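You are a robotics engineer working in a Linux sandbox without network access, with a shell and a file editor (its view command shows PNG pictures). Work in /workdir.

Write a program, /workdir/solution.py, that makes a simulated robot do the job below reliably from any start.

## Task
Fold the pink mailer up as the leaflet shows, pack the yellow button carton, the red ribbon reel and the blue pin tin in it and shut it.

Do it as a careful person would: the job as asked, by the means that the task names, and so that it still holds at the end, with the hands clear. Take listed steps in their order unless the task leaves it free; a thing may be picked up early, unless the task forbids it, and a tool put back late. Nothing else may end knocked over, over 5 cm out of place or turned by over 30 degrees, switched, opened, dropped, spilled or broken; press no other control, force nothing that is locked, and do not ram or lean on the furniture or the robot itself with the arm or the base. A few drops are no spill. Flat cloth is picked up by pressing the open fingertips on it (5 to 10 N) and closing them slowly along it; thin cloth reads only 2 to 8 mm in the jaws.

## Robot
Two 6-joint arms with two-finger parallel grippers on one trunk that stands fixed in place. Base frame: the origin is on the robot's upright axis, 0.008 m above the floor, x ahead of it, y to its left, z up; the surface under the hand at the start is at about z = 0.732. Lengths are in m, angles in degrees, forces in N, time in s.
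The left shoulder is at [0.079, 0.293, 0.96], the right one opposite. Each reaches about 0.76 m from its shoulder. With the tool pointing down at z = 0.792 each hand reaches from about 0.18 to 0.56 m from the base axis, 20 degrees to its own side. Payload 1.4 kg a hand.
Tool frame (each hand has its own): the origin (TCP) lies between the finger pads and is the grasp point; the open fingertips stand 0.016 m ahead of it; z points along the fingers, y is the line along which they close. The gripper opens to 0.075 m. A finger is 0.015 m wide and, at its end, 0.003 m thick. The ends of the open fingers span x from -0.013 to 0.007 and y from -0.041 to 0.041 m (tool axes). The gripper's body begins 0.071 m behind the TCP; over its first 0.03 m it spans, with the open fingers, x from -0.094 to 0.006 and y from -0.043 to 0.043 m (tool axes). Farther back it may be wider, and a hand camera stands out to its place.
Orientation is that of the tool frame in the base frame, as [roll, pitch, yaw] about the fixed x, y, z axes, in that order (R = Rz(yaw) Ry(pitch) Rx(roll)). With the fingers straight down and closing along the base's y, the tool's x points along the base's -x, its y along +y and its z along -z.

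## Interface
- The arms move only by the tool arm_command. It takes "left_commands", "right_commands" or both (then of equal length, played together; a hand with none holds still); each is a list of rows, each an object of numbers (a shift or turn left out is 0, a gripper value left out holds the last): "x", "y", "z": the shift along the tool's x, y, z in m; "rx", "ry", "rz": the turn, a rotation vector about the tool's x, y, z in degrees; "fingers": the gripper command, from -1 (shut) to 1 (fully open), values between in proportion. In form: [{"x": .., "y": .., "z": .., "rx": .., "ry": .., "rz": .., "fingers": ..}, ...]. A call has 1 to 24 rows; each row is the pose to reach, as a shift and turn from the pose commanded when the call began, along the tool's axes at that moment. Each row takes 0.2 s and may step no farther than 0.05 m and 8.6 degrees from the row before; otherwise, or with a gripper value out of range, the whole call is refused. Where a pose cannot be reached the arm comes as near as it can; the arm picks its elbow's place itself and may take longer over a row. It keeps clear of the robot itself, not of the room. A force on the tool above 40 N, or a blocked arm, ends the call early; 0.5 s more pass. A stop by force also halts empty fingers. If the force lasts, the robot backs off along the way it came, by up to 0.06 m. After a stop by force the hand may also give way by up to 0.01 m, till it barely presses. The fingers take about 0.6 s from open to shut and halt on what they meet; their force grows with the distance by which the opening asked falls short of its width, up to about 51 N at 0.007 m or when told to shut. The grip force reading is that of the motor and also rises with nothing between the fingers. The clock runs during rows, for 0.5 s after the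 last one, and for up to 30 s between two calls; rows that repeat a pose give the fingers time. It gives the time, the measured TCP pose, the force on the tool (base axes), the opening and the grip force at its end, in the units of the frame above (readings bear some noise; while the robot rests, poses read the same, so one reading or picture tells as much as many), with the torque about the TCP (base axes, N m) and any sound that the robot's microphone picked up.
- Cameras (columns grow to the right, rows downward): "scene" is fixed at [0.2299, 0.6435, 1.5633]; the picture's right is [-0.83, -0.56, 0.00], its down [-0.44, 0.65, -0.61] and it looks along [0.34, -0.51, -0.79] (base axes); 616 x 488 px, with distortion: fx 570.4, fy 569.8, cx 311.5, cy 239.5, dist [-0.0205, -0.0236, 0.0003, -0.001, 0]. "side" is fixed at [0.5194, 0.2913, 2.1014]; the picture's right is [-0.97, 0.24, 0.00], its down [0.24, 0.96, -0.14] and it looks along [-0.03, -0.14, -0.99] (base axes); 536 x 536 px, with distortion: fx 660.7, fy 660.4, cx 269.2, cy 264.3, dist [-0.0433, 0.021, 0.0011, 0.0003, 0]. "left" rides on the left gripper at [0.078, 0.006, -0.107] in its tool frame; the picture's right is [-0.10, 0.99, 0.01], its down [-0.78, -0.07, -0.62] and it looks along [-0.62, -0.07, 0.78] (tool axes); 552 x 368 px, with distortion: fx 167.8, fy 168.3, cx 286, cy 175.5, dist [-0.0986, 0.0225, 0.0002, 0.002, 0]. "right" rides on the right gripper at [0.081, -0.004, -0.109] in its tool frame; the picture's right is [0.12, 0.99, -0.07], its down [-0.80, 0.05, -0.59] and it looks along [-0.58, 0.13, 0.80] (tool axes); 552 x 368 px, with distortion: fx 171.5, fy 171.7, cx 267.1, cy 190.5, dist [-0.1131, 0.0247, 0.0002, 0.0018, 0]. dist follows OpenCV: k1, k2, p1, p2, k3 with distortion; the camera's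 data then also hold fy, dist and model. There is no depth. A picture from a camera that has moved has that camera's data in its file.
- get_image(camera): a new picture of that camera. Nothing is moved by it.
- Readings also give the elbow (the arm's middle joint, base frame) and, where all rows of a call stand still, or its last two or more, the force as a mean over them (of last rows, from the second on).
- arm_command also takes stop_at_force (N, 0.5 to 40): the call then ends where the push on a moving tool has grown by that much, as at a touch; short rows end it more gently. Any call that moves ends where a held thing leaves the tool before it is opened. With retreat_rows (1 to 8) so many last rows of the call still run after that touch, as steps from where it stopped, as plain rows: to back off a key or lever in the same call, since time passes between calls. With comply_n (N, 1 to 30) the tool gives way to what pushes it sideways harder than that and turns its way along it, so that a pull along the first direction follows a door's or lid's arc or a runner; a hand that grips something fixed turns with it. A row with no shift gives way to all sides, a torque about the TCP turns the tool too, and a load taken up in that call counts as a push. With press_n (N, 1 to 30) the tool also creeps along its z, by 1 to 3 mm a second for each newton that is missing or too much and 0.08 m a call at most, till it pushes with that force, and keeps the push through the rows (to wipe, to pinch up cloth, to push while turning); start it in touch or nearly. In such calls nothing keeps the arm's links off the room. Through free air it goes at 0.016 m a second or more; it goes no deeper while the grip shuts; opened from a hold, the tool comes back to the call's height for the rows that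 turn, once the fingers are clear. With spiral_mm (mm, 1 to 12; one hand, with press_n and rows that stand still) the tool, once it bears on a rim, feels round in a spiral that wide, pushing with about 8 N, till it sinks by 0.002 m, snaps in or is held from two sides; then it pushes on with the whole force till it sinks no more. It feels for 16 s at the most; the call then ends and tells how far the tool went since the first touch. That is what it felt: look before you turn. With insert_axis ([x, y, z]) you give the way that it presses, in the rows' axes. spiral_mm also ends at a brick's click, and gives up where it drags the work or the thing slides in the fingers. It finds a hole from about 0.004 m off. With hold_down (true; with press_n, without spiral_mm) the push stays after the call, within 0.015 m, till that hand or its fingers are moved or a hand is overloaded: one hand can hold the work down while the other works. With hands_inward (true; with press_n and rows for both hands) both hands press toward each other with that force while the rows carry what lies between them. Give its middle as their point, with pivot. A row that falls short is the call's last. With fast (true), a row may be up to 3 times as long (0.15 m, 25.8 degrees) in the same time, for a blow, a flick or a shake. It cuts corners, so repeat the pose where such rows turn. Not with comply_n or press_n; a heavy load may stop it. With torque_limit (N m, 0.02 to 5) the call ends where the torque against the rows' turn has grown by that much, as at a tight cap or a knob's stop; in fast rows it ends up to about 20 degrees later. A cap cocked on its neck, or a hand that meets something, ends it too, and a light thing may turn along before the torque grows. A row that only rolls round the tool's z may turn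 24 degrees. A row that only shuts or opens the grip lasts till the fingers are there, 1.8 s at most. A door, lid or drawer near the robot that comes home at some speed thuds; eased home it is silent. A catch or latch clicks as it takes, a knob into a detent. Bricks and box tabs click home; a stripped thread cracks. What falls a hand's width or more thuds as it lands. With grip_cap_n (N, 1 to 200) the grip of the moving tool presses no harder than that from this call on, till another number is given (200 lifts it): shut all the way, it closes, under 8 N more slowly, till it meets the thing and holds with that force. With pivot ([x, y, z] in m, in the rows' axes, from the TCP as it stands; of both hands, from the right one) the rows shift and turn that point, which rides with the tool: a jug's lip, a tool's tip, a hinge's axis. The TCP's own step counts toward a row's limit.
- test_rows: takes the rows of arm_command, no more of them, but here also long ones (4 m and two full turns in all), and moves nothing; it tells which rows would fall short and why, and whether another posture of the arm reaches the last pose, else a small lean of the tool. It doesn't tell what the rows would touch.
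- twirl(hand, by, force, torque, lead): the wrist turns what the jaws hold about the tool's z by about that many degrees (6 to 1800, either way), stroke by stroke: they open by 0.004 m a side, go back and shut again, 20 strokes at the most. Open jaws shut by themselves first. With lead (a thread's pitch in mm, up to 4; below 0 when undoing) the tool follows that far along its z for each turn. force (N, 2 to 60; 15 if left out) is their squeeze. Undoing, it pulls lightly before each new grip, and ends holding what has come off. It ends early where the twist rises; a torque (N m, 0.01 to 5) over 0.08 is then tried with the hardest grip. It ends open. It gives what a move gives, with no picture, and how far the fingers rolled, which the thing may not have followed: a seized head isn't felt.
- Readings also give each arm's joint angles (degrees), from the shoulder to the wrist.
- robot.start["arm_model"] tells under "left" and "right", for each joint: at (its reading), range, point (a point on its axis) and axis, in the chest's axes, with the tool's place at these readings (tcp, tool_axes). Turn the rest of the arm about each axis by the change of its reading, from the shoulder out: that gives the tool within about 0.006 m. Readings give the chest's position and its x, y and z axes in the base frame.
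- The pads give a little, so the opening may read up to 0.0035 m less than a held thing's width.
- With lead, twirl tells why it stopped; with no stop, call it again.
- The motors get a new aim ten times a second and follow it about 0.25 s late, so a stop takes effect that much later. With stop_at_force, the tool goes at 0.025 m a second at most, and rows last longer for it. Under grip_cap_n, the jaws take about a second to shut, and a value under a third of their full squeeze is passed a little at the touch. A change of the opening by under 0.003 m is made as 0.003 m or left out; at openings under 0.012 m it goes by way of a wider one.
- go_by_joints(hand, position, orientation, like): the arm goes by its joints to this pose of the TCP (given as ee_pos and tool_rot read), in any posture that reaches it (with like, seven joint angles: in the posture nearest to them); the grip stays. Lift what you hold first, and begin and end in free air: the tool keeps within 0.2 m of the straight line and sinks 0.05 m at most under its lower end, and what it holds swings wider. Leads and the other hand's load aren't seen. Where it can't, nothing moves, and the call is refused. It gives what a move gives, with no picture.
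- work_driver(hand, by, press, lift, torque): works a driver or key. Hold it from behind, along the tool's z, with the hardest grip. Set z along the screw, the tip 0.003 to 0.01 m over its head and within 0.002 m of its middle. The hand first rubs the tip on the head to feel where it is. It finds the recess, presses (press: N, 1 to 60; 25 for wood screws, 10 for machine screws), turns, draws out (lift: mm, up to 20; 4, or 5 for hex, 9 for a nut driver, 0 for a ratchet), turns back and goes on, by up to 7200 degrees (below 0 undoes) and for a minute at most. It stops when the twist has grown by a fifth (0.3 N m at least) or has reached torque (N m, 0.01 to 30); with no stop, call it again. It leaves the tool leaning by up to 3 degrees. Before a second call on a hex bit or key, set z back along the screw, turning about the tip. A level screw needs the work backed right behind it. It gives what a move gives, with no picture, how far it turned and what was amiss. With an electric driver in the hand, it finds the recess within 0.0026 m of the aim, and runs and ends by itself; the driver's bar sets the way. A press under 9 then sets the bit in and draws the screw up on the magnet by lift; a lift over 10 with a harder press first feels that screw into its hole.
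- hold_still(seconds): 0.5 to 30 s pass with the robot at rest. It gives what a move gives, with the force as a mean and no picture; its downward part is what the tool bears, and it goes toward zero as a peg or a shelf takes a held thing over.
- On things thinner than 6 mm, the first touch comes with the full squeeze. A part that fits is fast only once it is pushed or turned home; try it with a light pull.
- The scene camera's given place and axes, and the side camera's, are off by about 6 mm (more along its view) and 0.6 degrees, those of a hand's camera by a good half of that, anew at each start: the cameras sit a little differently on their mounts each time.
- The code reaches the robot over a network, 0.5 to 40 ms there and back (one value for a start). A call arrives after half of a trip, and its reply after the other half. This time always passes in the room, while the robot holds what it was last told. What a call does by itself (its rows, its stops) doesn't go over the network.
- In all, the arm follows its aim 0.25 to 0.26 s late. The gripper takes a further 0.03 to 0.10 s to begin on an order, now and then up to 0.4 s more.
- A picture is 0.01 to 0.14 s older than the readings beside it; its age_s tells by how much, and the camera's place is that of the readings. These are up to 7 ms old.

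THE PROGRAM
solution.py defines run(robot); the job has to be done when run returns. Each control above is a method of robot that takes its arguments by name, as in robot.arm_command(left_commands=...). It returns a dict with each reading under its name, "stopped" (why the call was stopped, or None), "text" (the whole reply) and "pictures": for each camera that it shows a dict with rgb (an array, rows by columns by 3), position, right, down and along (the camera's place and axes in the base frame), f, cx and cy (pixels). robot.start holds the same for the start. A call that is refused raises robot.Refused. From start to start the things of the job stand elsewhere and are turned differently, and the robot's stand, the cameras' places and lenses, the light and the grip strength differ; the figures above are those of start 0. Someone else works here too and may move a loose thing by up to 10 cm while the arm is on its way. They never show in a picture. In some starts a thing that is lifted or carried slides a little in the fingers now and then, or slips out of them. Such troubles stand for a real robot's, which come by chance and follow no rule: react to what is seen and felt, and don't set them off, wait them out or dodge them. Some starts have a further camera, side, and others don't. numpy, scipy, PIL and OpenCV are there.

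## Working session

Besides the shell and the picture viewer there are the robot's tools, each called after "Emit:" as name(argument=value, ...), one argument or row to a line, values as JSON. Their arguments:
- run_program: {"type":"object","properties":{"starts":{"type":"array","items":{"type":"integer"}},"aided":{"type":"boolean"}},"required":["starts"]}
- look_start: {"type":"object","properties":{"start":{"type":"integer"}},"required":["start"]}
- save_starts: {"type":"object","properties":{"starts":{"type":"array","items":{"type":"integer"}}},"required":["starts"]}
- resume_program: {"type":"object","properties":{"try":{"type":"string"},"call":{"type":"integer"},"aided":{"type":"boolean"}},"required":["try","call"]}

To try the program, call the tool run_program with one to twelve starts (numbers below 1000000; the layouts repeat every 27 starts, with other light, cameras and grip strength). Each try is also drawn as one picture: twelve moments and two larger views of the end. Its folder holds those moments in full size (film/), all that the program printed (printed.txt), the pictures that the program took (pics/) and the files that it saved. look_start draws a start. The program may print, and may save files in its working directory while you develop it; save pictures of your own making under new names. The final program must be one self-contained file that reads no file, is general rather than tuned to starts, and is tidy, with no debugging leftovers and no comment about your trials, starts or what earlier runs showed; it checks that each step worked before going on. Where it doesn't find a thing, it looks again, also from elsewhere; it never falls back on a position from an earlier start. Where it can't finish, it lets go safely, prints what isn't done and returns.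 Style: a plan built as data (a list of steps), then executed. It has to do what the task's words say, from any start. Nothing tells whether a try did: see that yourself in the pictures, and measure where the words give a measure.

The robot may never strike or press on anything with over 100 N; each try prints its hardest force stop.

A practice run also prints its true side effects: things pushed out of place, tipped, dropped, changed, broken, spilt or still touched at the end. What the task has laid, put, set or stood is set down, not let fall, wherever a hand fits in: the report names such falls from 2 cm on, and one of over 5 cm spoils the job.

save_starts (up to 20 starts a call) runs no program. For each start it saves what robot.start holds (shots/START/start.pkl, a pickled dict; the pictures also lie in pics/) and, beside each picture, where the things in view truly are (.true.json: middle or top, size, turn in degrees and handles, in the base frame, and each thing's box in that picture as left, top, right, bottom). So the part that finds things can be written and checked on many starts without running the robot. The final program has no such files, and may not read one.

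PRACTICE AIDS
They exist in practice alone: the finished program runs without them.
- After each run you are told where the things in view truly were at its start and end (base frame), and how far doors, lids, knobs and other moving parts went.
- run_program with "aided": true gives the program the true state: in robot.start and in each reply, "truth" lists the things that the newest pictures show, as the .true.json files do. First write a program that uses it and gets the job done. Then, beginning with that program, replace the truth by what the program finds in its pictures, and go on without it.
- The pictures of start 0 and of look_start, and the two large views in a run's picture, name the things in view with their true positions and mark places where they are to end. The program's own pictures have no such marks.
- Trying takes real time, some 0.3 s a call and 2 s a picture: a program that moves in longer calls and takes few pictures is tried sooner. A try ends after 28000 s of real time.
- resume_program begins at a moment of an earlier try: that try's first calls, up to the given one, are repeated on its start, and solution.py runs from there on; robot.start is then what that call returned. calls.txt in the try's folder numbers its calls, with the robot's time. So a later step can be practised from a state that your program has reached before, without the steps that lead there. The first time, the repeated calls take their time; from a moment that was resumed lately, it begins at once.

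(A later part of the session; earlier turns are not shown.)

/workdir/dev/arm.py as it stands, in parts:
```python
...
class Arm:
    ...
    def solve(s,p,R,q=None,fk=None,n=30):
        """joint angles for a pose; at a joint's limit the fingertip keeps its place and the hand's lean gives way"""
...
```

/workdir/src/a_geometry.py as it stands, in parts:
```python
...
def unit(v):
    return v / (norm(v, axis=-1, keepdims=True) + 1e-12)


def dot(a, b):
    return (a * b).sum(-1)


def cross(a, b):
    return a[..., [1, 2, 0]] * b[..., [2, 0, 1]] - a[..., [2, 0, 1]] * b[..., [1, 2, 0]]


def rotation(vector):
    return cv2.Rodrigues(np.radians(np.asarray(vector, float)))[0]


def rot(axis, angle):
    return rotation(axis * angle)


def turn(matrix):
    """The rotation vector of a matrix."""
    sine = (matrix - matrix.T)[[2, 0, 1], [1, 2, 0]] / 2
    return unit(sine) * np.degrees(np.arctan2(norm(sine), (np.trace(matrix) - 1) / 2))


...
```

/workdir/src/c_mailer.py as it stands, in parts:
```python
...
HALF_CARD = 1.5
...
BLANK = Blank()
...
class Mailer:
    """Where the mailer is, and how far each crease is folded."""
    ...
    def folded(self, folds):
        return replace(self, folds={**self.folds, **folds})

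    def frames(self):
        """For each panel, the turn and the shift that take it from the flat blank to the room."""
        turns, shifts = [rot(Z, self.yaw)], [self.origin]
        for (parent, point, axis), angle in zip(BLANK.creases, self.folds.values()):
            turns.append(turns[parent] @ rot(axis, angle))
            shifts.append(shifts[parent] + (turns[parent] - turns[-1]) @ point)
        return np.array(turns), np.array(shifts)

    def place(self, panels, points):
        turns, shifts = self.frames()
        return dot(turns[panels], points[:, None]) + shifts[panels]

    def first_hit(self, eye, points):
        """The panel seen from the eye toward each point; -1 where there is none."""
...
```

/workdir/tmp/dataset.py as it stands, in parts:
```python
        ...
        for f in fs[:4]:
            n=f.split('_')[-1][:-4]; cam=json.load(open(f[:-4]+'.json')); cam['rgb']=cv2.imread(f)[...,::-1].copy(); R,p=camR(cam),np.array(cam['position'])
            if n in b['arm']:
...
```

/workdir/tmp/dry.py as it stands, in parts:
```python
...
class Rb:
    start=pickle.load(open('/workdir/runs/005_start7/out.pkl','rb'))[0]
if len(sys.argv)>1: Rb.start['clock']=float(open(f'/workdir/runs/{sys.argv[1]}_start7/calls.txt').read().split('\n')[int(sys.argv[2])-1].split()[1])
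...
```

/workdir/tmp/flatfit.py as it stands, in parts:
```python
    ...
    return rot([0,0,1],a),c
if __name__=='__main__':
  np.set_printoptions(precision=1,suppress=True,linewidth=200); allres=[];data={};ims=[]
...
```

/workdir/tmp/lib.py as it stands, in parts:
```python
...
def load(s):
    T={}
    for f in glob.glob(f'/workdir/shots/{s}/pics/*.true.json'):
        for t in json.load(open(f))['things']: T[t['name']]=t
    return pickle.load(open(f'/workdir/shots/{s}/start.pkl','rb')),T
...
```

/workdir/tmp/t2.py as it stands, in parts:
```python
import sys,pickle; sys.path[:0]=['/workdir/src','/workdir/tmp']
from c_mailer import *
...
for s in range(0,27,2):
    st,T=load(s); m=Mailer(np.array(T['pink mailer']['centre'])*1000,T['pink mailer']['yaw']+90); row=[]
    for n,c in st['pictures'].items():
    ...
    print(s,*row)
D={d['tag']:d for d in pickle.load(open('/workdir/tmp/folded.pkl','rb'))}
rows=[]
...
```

View /workdir/tmp/a.png

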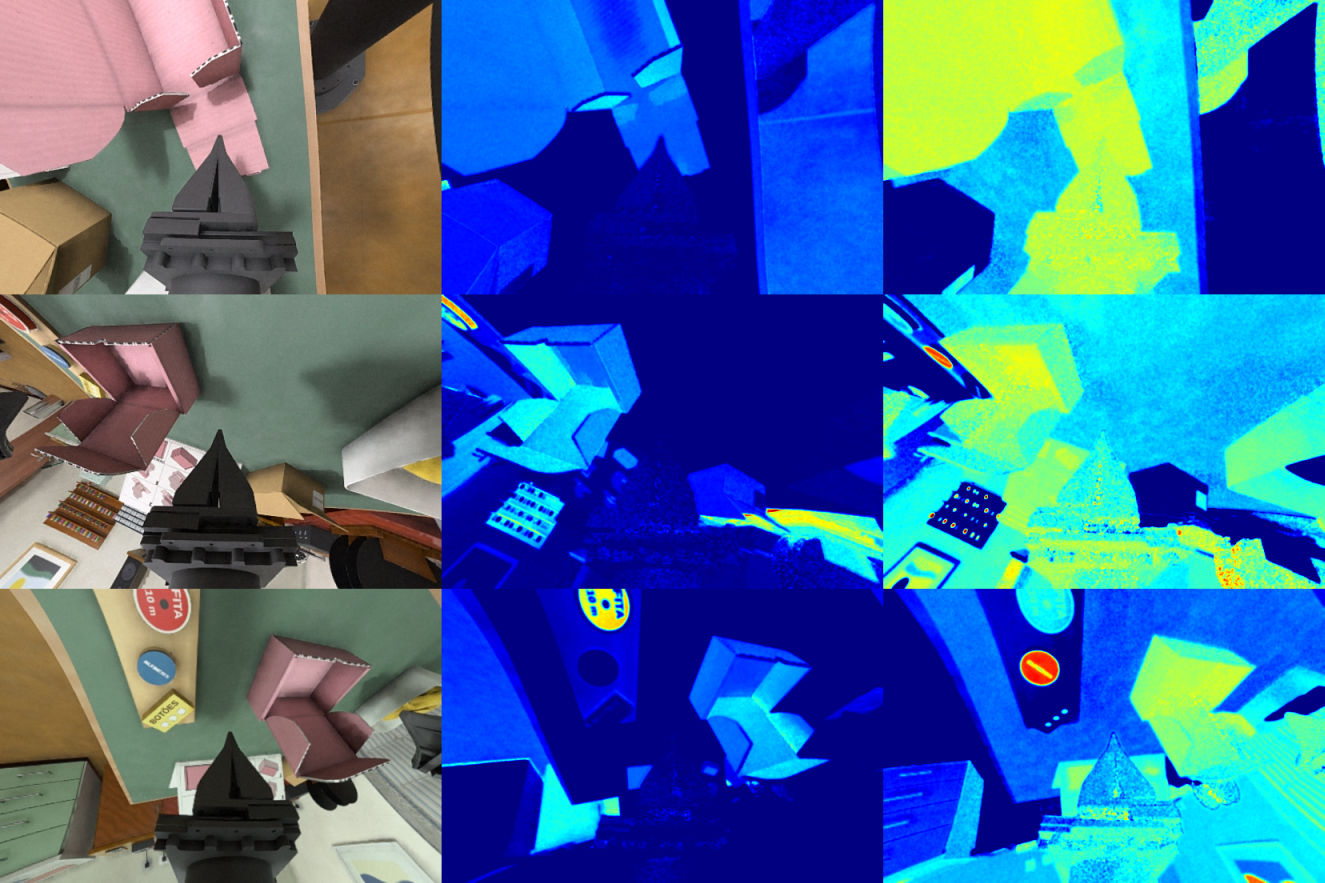

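```bash
cd /workdir && cat > src/d_vision.py <<'P'
from c_mailer import *


# ---------------------------------------------------------------- seeing the mailer

def ramp(value, low, high):
    return np.clip((value - low) / (high - low), 0, 1)


def pinkness(colour):
    red, blue = colour[..., 0], colour[..., 1]
    return ramp(red, .07, .15) * ramp(red, .85, .7) * ramp(blue, -.22, -.12)


def pose_of(picture):
    """A camera's axes and place as its own data give them."""
    left, _, right = np.linalg.svd(np.stack([picture[k] for k in ('right', 'down', 'along')], 1))
    return left @ right, 1000 * np.array(picture['position'])


class View:
    """One picture, with the camera's pose and the rods of the arms that may be in its way.

    Colours are kept as log red/green, log blue/green and a little of the log brightness.
    slack is how far the pose may be off (degrees, millimetres).
    """

    def __init__(self, picture, pose, slack, rods, cast=0):
        self.picture, self.slack, self.rods = picture, slack, rods
        self.axes, self.eye = pose
        red, green, blue = cv2.split(np.log(
            cv2.GaussianBlur(np.float32(picture['rgb']), (0, 0), .6) + 8))
        self.colour = np.float32(np.dstack([red - green, blue - green, .35 * red]) - cast)

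    def project(self, points):
        lens = self.picture
        k1, k2, p1, p2, k3 = lens.get('dist', [0] * 5)
        x, y, depth = np.moveaxis((points - self.eye) @ self.axes, -1, 0)
        x, y = x / np.maximum(depth, 1), y / np.maximum(depth, 1)
        r = np.minimum(x * x + y * y, 9)
        gain = 1 + r * (k1 + r * (k2 + r * k3))
        column = lens['f'] * (x * gain + 2 * p1 * x * y + p2 * (r + 2 * x * x))
        row = lens.get('fy', lens['f']) * (y * gain + p1 * (r + 2 * y * y) + 2 * p2 * x * y)
        sound = (depth > 10) & (r < 9) & (1 + r * (3 * k1 + 5 * k2 * r) > .2)
        return np.where(sound[..., None], np.stack([column, row], -1) + (lens['cx'], lens['cy']), -999)

    def shows(self, pixels):
        return ((pixels > 4) & (pixels < np.array(self.colour.shape[1::-1]) - 5)).all(-1)

    def sample(self, pixels):
        if not pixels.size:
            return np.zeros(pixels.shape[:-1] + (3,))
        return cv2.remap(self.colour, np.float32(pixels), None, cv2.INTER_LINEAR,
                         borderMode=cv2.BORDER_REPLICATE)

    def hidden(self, points):
        """Which points lie behind an arm, or close beside it."""
        start, end, radius = self.rods
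        rays = (points - self.eye)[:, None]
        along = unit(rays)
        offset, span = start - self.eye, end - start
        flat = span - dot(span, along)[..., None] * along
        nearest = offset + np.clip(-dot(offset, flat) / (dot(flat, flat) + 1e-9), 0, 1)[..., None] * span
        depth = np.clip(dot(nearest, along), 0, norm(rays, axis=-1))
        return (norm(nearest - depth[..., None] * along, axis=-1) < radius).any(1)


class Edges:
    """The points on the mailer's edges that a view should show."""

    def __init__(self, view, mailer, among=slice(None)):
        panel, flat, cut = BLANK.panel[among], BLANK.point[among], BLANK.cut[among]
        turns, shifts = (part[panel] for part in mailer.frames())
        point, out = dot(turns, flat[:, None]) + shifts, dot(turns, BLANK.normal[among, None])
        face, ray = turns[..., 2], unit(point - view.eye)
        lift = -HALF_CARD * np.sign(dot(face, ray)) * np.where(cut & (dot(out, ray) < 0), .4, 1)
        flat, point = flat + lift[:, None] * Z, point + lift[:, None] * face
        across = unit(cross(ray, cross(face, out)))
        across *= np.sign(dot(across, out))[:, None]
        pixel = view.project(point)
        tangent = view.project(point + cross(face, out)) - pixel
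        normal = unit(tangent[:, ::-1] * (1, -1))
        scale = dot(view.project(point + across) - pixel, normal)
        normal, scale = normal * np.sign(scale)[:, None], abs(scale) + 1e-6
        behind = mailer.first_hit(view.eye, point + across * (2 + 3 / scale)[:, None])
        keep = view.shows(pixel) & (mailer.first_hit(view.eye, point - 2 * out) == panel)
        crease = abs(dot(mailer.frames()[0][behind, :, 2], face)) < .85
        keep &= (abs(dot(face, ray)) > .12) & (cut | crease | (behind < 0))
        keep[keep] = ~view.hidden(point[keep])
        self.view, self.panel, self.flat, self.pixel = view, panel[keep], flat[keep], pixel[keep]
        self.normal, self.scale, self.outline = normal[keep], scale[keep], behind[keep] < 0
        self.weight = np.minimum(norm(tangent[keep], axis=1), 1)

    def search(self, reach):
        """Where the picture has each edge, within so many pixels, and how clearly (0 to 1)."""
        steps = np.arange(-2 * reach - 6, 2 * reach + 7) / 2
        colour = self.view.sample(self.pixel[:, None] + steps[:, None] * self.normal[:, None])
        pink, steps = pinkness(colour), steps[5:-5]
        change = norm(colour[:, 6:-4] - colour[:, 4:-6], axis=-1)
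        score = change * pink[:, 1:-9] * (1 - self.outline[:, None] * pink[:, 10:])
        best = 1 + (score * (1 - .5 * (steps / (reach + 1)) ** 2))[:, 1:-1].argmax(1)
        rows = np.arange(len(best))
        before, at, after = (change[rows, best + k] for k in (-1, 0, 1))
        fine = np.clip((after - before) / np.maximum(2 * at - before - after, 1e-6), -2, 2) / 4
        return steps[best] + fine, ramp(score[rows, best], .015, .06)


def fit(mailer, views, slack, reaches):
    """Lays the model's edges on those in the views, and moves the cameras within their slack.

    slack: how far x, y, yaw and each fold may be off. Gives the mailer, the share of its outline
    that is borne out, and how firmly the pictures fix the last camera's pose.
    """
    slack = np.r_[slack, np.repeat([view.slack for view in views], 3)]
    moved = np.zeros(len(slack))
    for reach in reaches:
        found = []
        for view in views:
            edges = Edges(view, mailer)
            pixels = int(np.ceil(max(2, reach * np.median(np.r_[edges.scale, .5]))))
            offset, clear = edges.search(pixels)
            weight = clear * edges.weight * np.where(edges.outline, 1, .4 * (reach <= 4))
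            found.append((edges, edges.pixel + offset[:, None] * edges.normal, clear, weight, pixels))
        for _ in range(2):
            firm, pull, borne, whole = np.zeros((len(slack),) * 2), np.zeros(len(slack)), 0, 20
            for i, (edges, seen, clear, weight, pixels) in enumerate(found):
                miss, slope = edge_slopes(mailer, edges, seen)
                rows = np.zeros((len(miss), len(slack)))
                own = slope.shape[1] - 6
                rows[:, np.r_[:own, own + 6 * i:own + 6 * i + 6]] = slope
                weight = .5 * weight / (1 + (miss / (.4 + pixels / 5)) ** 2)
                firm, pull = firm + rows.T * weight @ rows, pull + rows.T @ (weight * miss)
                borne += (edges.weight * edges.outline) @ ((abs(miss) < 2) & (clear > .3))
                whole += edges.weight @ edges.outline
            step = np.linalg.solve(firm * np.outer(slack, slack) + np.eye(len(slack)), pull * slack - moved)
            moved, step = moved + step, step * slack
            folds = {name: angle + more for (name, angle), more in zip(mailer.folds.items(), step[3:])}
            mailer = Mailer(mailer.origin + (*step[:2], 0), mailer.yaw + step[2], folds)
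            for view, change in zip(views, step[own:].reshape(-1, 6)):
                view.axes, view.eye = rotation(change[:3]) @ view.axes, view.eye + change[3:]
    return mailer, borne / whole, firm[-6:, -6:]


def edge_slopes(mailer, edges, seen):
    """How far each edge is from where it is seen, and how it moves with the mailer and the camera."""
    view, (turns, shifts) = edges.view, mailer.frames()
    point = mailer.place(edges.panel, edges.flat)
    pixel = view.project(point)
    slope = np.stack([dot(view.project(point + .1 * e) - pixel, edges.normal) * 10 for e in (X, Y, Z)], 1)
    slope *= view.shows(pixel)[:, None]

    def about(pivot):
        return np.radians(cross(point - pivot, slope))

    folds = [about(turns[i] @ pivot + shifts[i]) @ turns[i] @ axis * BLANK.carries[i, edges.panel]
             for i, (_, pivot, axis) in enumerate(BLANK.creases, 1)]
    return dot(seen - pixel, edges.normal), np.column_stack(
        [slope[:, :2], about(mailer.origin)[:, 2], *folds, -about(view.eye), -slope])


def scan_fold(mailer, views, name, angles):
    """The mailer with that fold at whichever of the angles the views bear out best."""
    among = np.flatnonzero(BLANK.carries[BLANK.names.index(name), BLANK.panel])
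    among = among[::1 + len(among) // 150]

    def support(trial):
        total = 0
        for view in views:
            edges = Edges(view, trial, among)
            offset, clear = edges.search(3)
            total += edges.weight @ (clear * (1 - (offset / 5) ** 2) - .35)
        return total

    return max((mailer.folded({name: float(angle)}) for angle in angles), key=support)


def scan_place(mailer, views, reach, swing):
    """The mailer shifted and turned to where it covers the most pink."""
    panel = BLANK.panel[::7]
    shape = replace(mailer, origin=0 * Z, yaw=0).place(panel, (BLANK.point - 5 * BLANK.normal)[::7])
    steps = np.arange(-reach, reach + 1, 12)
    origins = mailer.origin + np.array(list(product(steps, steps, [0])))
    best = []
    for yaw in mailer.yaw + np.arange(-swing, swing + 1, 6):
        points = origins[:, None] + shape @ rot(Z, yaw).T
        score = 0
        for view in views:
            pixels = view.project(points)
            colour = view.sample(pixels)
            grey = abs(colour[..., :2]).max(-1) < .1
            score = score + np.where(grey | ~view.shows(pixels), .6, pinkness(colour)).sum(1)
        best.append((score.max(), yaw, origins[score.argmax()]))
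    _, yaw, origin = max(best, key=lambda trial: trial[0])
    return replace(mailer, origin=origin, yaw=yaw)
P
cat > tmp/vt.py <<'P'
import sys,pickle,time; sys.path[:0]=['/workdir/src','/workdir/tmp']
from d_vision import *
np.set_printoptions(precision=1,suppress=True,linewidth=200)
def rods(arms,own):
    out=[]
    for h,(p,R,pts,axs,gap) in arms.items():
        p=p+16*R[:,2]; L=[((0,s*(gap/2+2),0),(x,s*(gap/2+9),-87),9) for s in(-1,1) for x in(0,-20,-40,-60)]+[((x,-30,-104),(x,30,-104),26) for x in(-14,-44,-74)]+[((-44,0,-117),(-44,0,-200),36)]
        if h!=own: L+=[((0,0,-138),(85,0,-138),12),((88,0,-135),(88,0,-134),30)]
        out+=[(p+R@a,p+R@b,r) for a,b,r in L]+[(pts[4]-40*axs[4],pts[4]+30*axs[4],42),(pts[3],pts[4]+20*axs[4],42),(pts[2],pts[3],42),(pts[1],pts[2],55)]
    return [np.array(c,float) for c in zip(*out)]
def draw(view,m):
    im=cv2.resize(view.picture['rgb'][...,::-1],None,fx=2,fy=2,interpolation=cv2.INTER_CUBIC); e=Edges(view,m); o,c=e.search(2)
    for q,s,k in zip(e.pixel,e.outline,c): cv2.circle(im,(int(q[0]*2+1),int(q[1]*2+1)),1,((255,0,0) if s else (0,160,0)) if k>.3 else (0,255,255),-1)
    if len(e.pixel): x,y=np.clip(np.median(e.pixel,0)*2-260,0,np.array(im.shape[1::-1])-520).astype(int)
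    else: x=y=0
    return im[y:y+520,x:x+520]
if __name__=='__main__':
    D=pickle.load(open('/workdir/tmp/folded.pkl','rb'))
    s,out=pickle.load(open('/workdir/runs/005_start7/out.pkl','rb')); T={t['name']:t for t in s['truth']}['pink mailer']; m0=Mailer(np.array(T['centre'])*1000,T['yaw']+90)
    NO=[np.zeros((1,3)),np.ones((1,3)),np.zeros(1)]; fixed={}
    for n,c in out[1]['fixed'].items():
        v=View(c,pose_of(c),(1,10),NO); t=time.time(); _,q,_=fit(m0,[v],np.zeros(19),(25,15,8,4,2,2)); fixed[n]=(v.axes,v.eye); print(n,q,turn(v.axes@pose_of(c)[0].T),v.eye-pose_of(c)[1],time.time()-t)
    rng=np.random.default_rng(0); ims=[]
    for d in D[16:]:
        true=Mailer(d['c'],d['yaw']).folded(d['ang']); row=[]
        for cams in(('scene','side','left','right'),('scene','left','right'),('left','right')):
            V=[View(d['pics'][n][0],fixed.get(n,d['pics'][n][1:]),(.02,.3) if n in fixed else (.4,1.2),rods(d['arms'],n)) for n in cams]
            m=replace(true,origin=true.origin+np.r_[rng.normal(0,5,2),0],yaw=true.yaw+rng.normal(0,2)); t=time.time()
            m,q,_=fit(m,V,np.r_[10,10,5,[3]*16],(16,10,6,4,2)); da={k:m.folds[k]-true.folds[k] for k in m.folds}; k=max(da,key=lambda k:abs(da[k]))
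            row.append('%4.1f %4.1f %4.1f q%.2f %-15s%3.0f'%(*(m.origin-true.origin)[:2],m.yaw-true.yaw,q,k,da[k]))
            if len(cams)==4 and d['tag'] in sys.argv: ims.append(np.hstack([draw(v,m) for v in V if v.picture is not d['pics']['side'][0]]))
        print(d['tag'],' | '.join(row),'%.1fs'%(time.time()-t))
    if ims: cv2.imwrite('/workdir/tmp/a.png',np.vstack(ims))
P
python3 tmp/vt.py 070@198 084@512
```

```text
scene 0.5237875288306668 [ 0.6  0.1 -0.1] [ 3.8 -8.9  1.6] 0.03264355659484863
side 0.8882276745185902 [-0.4 -0.5 -0.2] [ 3.7  4.1 -2.9] 0.027195215225219727
070@148  0.9  0.2  0.2 q0.82 lid             -2 |  0.1 -0.2  0.1 q0.79 lid             -2 | -0.1 -0.9  0.1 q0.81 lid             -2 0.1s
070@172  0.2  0.3 -0.3 q0.88 lid             -3 | -0.3 -0.1 -0.3 q0.85 lid             -2 | -0.8 -0.2 -0.3 q0.84 lid             -2 0.1s
070@198  0.3  0.2 -0.4 q0.89 lid             -3 |  1.0  0.3 -0.1 q0.78 right front ear  3 | -1.0 -0.1 -0.3 q0.85 lid             -2 0.1s
070@228  0.3  0.5  0.0 q0.86 lid             -3 | -0.1  0.8  0.1 q0.64 right wing      -7 | -0.7  1.0 -0.1 q0.81 lid             -3 0.1s
070@252  0.2  0.6  0.1 q0.85 lid             -2 | -0.2  0.7 -0.1 q0.83 lid             -2 | -1.2  1.0 -0.2 q0.78 tuck            -2 0.1s
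071@278  0.9 -0.5 -0.5 q0.87 front           -1 |  0.5 -0.8 -0.6 q0.84 left back ear    1 |  0.2 -1.2 -0.6 q0.84 front           -1 0.1s
071@309  1.0 -0.3 -0.4 q0.82 lid             -2 |  0.3 -0.4 -0.3 q0.80 left wing       -2 |  0.2 -0.4 -0.3 q0.82 left wing       -2 0.1s
079@278  1.0  0.3 -0.8 q0.85 right front ear -3 |  0.6 -0.1 -0.8 q0.81 right front ear -3 |  0.5 -0.5 -0.9 q0.81 right front ear -3 0.1s
079@325  1.3  0.4 -0.5 q0.84 back             5 |  1.0  0.5 -0.6 q0.82 back             5 |  1.2  1.8 -0.6 q0.80 back             5 0.1s
080@278  0.6  0.4  0.2 q0.86 right front ear -3 |  0.1  0.2  0.1 q0.82 right front ear -3 |  0.3 -0.2  0.1 q0.81 right front ear -3 0.1s
080@324  0.9  0.1 -0.8 q0.85 right front ear -3 |  0.6  0.2 -0.9 q0.82 right front ear -3 |  0.9  0.9 -0.9 q0.81 right front ear -3 0.1s
080@394  0.6  0.3 -0.4 q0.80 back             2 |  0.6  0.0 -0.3 q0.76 back             2 |  0.5  0.9 -0.3 q0.74 back             2 0.1s
081@429 -0.2  1.1 -0.3 q0.87 left top        -2 | -0.3  1.3 -0.3 q0.87 left top        -1 | -0.1  2.9 -0.1 q0.85 left top        -1 0.1s
081@454 -0.3  1.4 -0.6 q0.79 tuck            -2 | -0.7  1.6 -0.7 q0.84 tuck            -2 | -0.8  3.4 -0.6 q0.80 tuck            -3 0.1s
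081@498  0.5 -0.3 -0.6 q0.81 right top        6 |  0.1 -1.0 -0.6 q0.83 right top        3 | -1.0 -0.7 -0.6 q0.82 right top        3 0.1s
082@430 -0.0  1.5 -0.3 q0.85 left top        -2 | -0.5  1.8 -0.4 q0.85 left top        -2 |  0.1  3.6 -0.3 q0.82 left top        -2 0.1s
082@462 -0.7  1.5 -0.7 q0.82 right wing      -2 | -1.0  1.6 -0.8 q0.83 right wing      -2 | -0.7  3.2 -0.8 q0.79 left top        -2 0.1s
082@505  0.0 -0.4  0.3 q0.76 right wing       3 | -0.4 -0.8  0.4 q0.76 right wing       3 | -1.2 -1.2  0.4 q0.80 right wing       2 0.1s
082@512  1.0  1.0 -0.3 q0.84 lid             -3 |  2.2  1.0 -0.3 q0.83 right top       -2 |  2.3  1.1 -0.3 q0.82 right top       -2 0.1s
084@437 -0.0  2.0 -1.2 q0.84 right wing      -2 | -0.3  2.1 -1.3 q0.84 right wing      -2 | -0.1  3.4 -1.2 q0.83 right wing      -2 0.1s
084@478  0.9 -0.3  0.1 q0.78 lid              3 |  0.6 -0.6  0.2 q0.77 lid              3 |  0.1 -1.5  0.2 q0.80 lid              3 0.1s
084@505  0.4 -0.8 -0.1 q0.89 lid             11 |  0.1 -1.0 -0.1 q0.87 lid             11 | -0.8 -2.2  0.0 q0.86 lid             11 0.1s
084@512  1.7  0.7 -0.3 q0.84 left top        -3 |  2.7  0.4 -0.3 q0.83 right wing       3 |  2.5  0.7 -0.3 q0.82 right wing       3 0.1s
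086@541  0.5  0.0 -0.3 q0.88 right outer      3 |  0.6 -0.5 -0.3 q0.88 right outer      3 |  0.3 -1.3 -0.3 q0.88 right outer      2 0.1s
088@541  0.7  0.7 -0.0 q0.87 right outer      3 |  0.9  0.3 -0.0 q0.88 right outer      3 |  0.6 -0.4 -0.0 q0.88 right outer      2 0.1s
```

View /workdir/tmp/a.png

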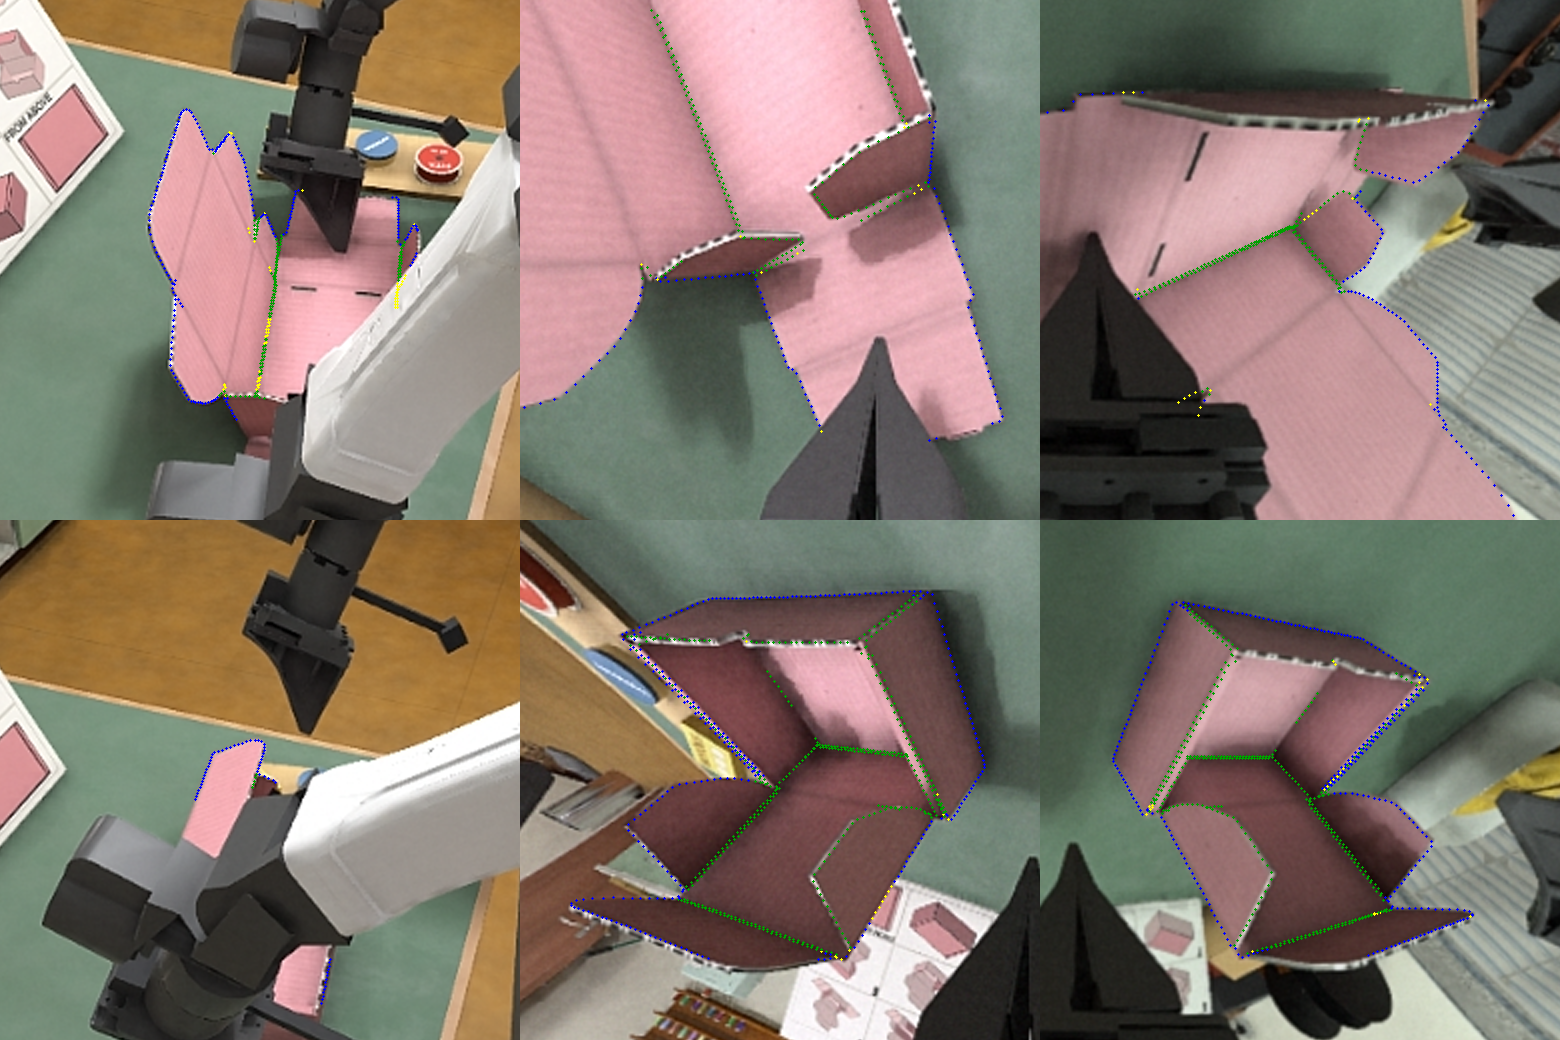

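```bash
cd /workdir && ls && ls src dev tmp && wc -l src/* dev/*.py && cat src/a_geometry.py src/c_mailer.py
```

```text
dev
last.sh
pics
runs
shots
show.sh
solution.py
src
start0
tmp
dev:
__pycache__
arm.py
ex.py
geo.py
kin.py
model.py
ops.py

src:
a_geometry.py
c_mailer.py
d_vision.py

tmp:
a.png
arm_v1.py
b.png
cal.pkl
cal7.pkl
calfit.py
calfit2.py
calfit3.py
crop.py
dataset.py
dry.py
flatfit.py
folded.pkl
fric.py
kp.py
lib.py
maps.py
marg.py
mont.py
offcal.py
ortho1.png
ortho5.png
ortho7.png
ortho8.png
plot.py
r.py
st.py
t1.py
t2.py
tl.py
vt.py
wt.py
   54 src/a_geometry.py
  103 src/c_mailer.py
  194 src/d_vision.py
  168 dev/arm.py
   47 dev/ex.py
   79 dev/geo.py
   33 dev/kin.py
   64 dev/model.py
  127 dev/ops.py
  869 total
"""Folds the pink mailer, packs the carton, the reel and the tin in it and shuts it.

Lengths are in millimetres and angles in degrees. Hand poses are written in the mailer's own
frame: u toward the lid, v to the left, w up, from the middle of its base. They are given for
the left hand and mirrored for the right one.
"""
from dataclasses import dataclass, field, replace
from itertools import product

import cv2
import numpy as np
from numpy import interp
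from numpy.linalg import norm

X, Y, Z = np.eye(3)
HANDS = ('left', 'right')
OTHER = {'left': 'right', 'right': 'left'}


class Trouble(Exception):
    """A step did not go as it should."""


# ---------------------------------------------------------------- geometry

def unit(v):
    return v / (norm(v, axis=-1, keepdims=True) + 1e-12)


def dot(a, b):
    return (a * b).sum(-1)


def cross(a, b):
    return a[..., [1, 2, 0]] * b[..., [2, 0, 1]] - a[..., [2, 0, 1]] * b[..., [1, 2, 0]]


def rotation(vector):
    return cv2.Rodrigues(np.radians(np.asarray(vector, float)))[0]


def rot(axis, angle):
    return rotation(axis * angle)


def turn(matrix):
    """The rotation vector of a matrix."""
    sine = (matrix - matrix.T)[[2, 0, 1], [1, 2, 0]] / 2
    return unit(sine) * np.degrees(np.arctan2(norm(sine), (np.trace(matrix) - 1) / 2))


def jacobian(function, x, step=1e-3):
    y = function(x)
    return y, np.stack([(function(x + step * e) - y) / step for e in np.eye(len(x))], -1)
from a_geometry import *


# ---------------------------------------------------------------- the mailer

HALF_CARD = 1.5


def die_cut():
    """name -> (parent, point on the crease, crease axis, outline), all on the flat blank."""
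    def both(half):
        return half + [(u, -v) for u, v in reversed(half)]

    panels = {
        'base': (None, 0 * X, Z, both([(-59, 93.3), (59, 93.3)])),
        'front': ('base', -59 * X, Y,
                  both([(-59, 90), (-121.3, 90), (-121.3, 10.5), (-113.8, 7.5), (-110.6, 1)])),
        'back': ('base', 59 * X, -Y, both([(59, 90), (122.2, 90)])),
        'lid': ('back', 122.2 * X, -Y, both([(122.2, 82), (236.8, 82)])),
        'tuck': ('lid', 236.8 * X, -Y,
                 both([(236.8, 77), (273, 76.6), (282.5, 73.3), (289.8, 66.5), (293.2, 57)]))}
    for side, sign in zip(HANDS, (1, -1)):
        for name, parent, outline in (
                ('front ear', 'front', [(-62.5, 90), (-62.5, 139.5), (-66, 143), (-103.6, 143),
                                        (-117.7, 118), (-119.3, 90)]),
                ('back ear', 'back', [(62.5, 90), (62.5, 139.5), (66, 143), (104.5, 143),
                                      (118.5, 118), (120.3, 90)]),
                ('outer', 'base', [(-60.5, 93.3), (-60.5, 156.4), (60.5, 156.4), (60.5, 93.3)]),
                ('top', f'{side} outer', [(-56, 156.4), (-56, 163), (56, 163), (56, 156.4)]),
                ('inner', f'{side} top', [(-56, 163), (-53.4, 222.7), (53.4, 222.7), (56, 163)]),
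                ('wing', 'lid', [(125, 82), (127, 92), (133.5, 103.3), (147, 118), (172.6, 134.6),
                                 (211.6, 134.6), (229.8, 82)])):
            panels[f'{side} {name}'] = (parent, sign * outline[0][1] * Y, sign * X,
                                        [(u, sign * v) for u, v in outline])
    return panels


class Blank:
    """The panels' shapes: which panel lies where, and points along all their edges."""

    def __init__(self):
        panels = die_cut()
        self.names = list(panels)
        self.creases = [(self.names.index(parent), point, axis)
                        for parent, point, axis, _ in panels.values() if parent]
        self.carries = np.eye(len(panels), dtype=bool)
        for i, (parent, _, _) in enumerate(self.creases, 1):
            self.carries[:, i] |= self.carries[:, parent]
        self.chart = np.full((1280, 1280), 255, np.uint8)
        edges = []
        for i, (_, _, _, outline) in enumerate(panels.values()):
            cv2.fillPoly(self.chart, [np.int32(np.round(2 * np.array(outline))) + 640], i)
            corners = np.c_[outline, np.zeros(len(outline))]
            sides = np.roll(corners, -1, 0) - corners
            up = unit(cross(corners, sides).sum(0))
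            for corner, side in zip(corners, sides):
                count = int(norm(side) / 4)
                edges += [(i, corner + (k + .5) / count * side, cross(unit(side), up))
                          for k in range(count)]
        panel, point, normal = map(np.array, zip(*edges))
        plain = (abs(point[:, 1]) < 222) | (abs(abs(point[:, 0]) - 31) > 15)
        self.panel, self.point, self.normal = panel[plain], point[plain], normal[plain]
        self.cut = self.panel_at(self.point + 1.5 * self.normal) == 255

    def panel_at(self, points):
        cells = np.clip(2 * points[..., :2] + 640.5, 0, 1279).astype(int)
        return self.chart[cells[..., 1], cells[..., 0]]


BLANK = Blank()


@dataclass
class Mailer:
    """Where the mailer is, and how far each crease is folded."""
    origin: np.ndarray
    yaw: float
    folds: dict = field(default_factory=lambda: dict.fromkeys(BLANK.names[1:], 0.))

    def folded(self, folds):
        return replace(self, folds={**self.folds, **folds})

    def frames(self):
        """For each panel, the turn and the shift that take it from the flat blank to the room."""
        turns, shifts = [rot(Z, self.yaw)], [self.origin]
        for (parent, point, axis), angle in zip(BLANK.creases, self.folds.values()):
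            turns.append(turns[parent] @ rot(axis, angle))
            shifts.append(shifts[parent] + (turns[parent] - turns[-1]) @ point)
        return np.array(turns), np.array(shifts)

    def place(self, panels, points):
        turns, shifts = self.frames()
        return dot(turns[panels], points[:, None]) + shifts[panels]

    def first_hit(self, eye, points):
        """The panel seen from the eye toward each point; -1 where there is none."""
        turns, shifts = self.frames()
        start = (eye - shifts)[:, None] @ turns
        rays = (points - eye) @ turns
        reach = (HALF_CARD * np.sign(start[..., 2]) - start[..., 2]) / (rays[..., 2] + 1e-9)
        hit = BLANK.panel_at(start + reach[..., None] * rays) == np.arange(len(turns))[:, None]
        hit &= reach > 0
        return np.where(hit.any(0), np.where(hit, reach, np.inf).argmin(0), -1)
```

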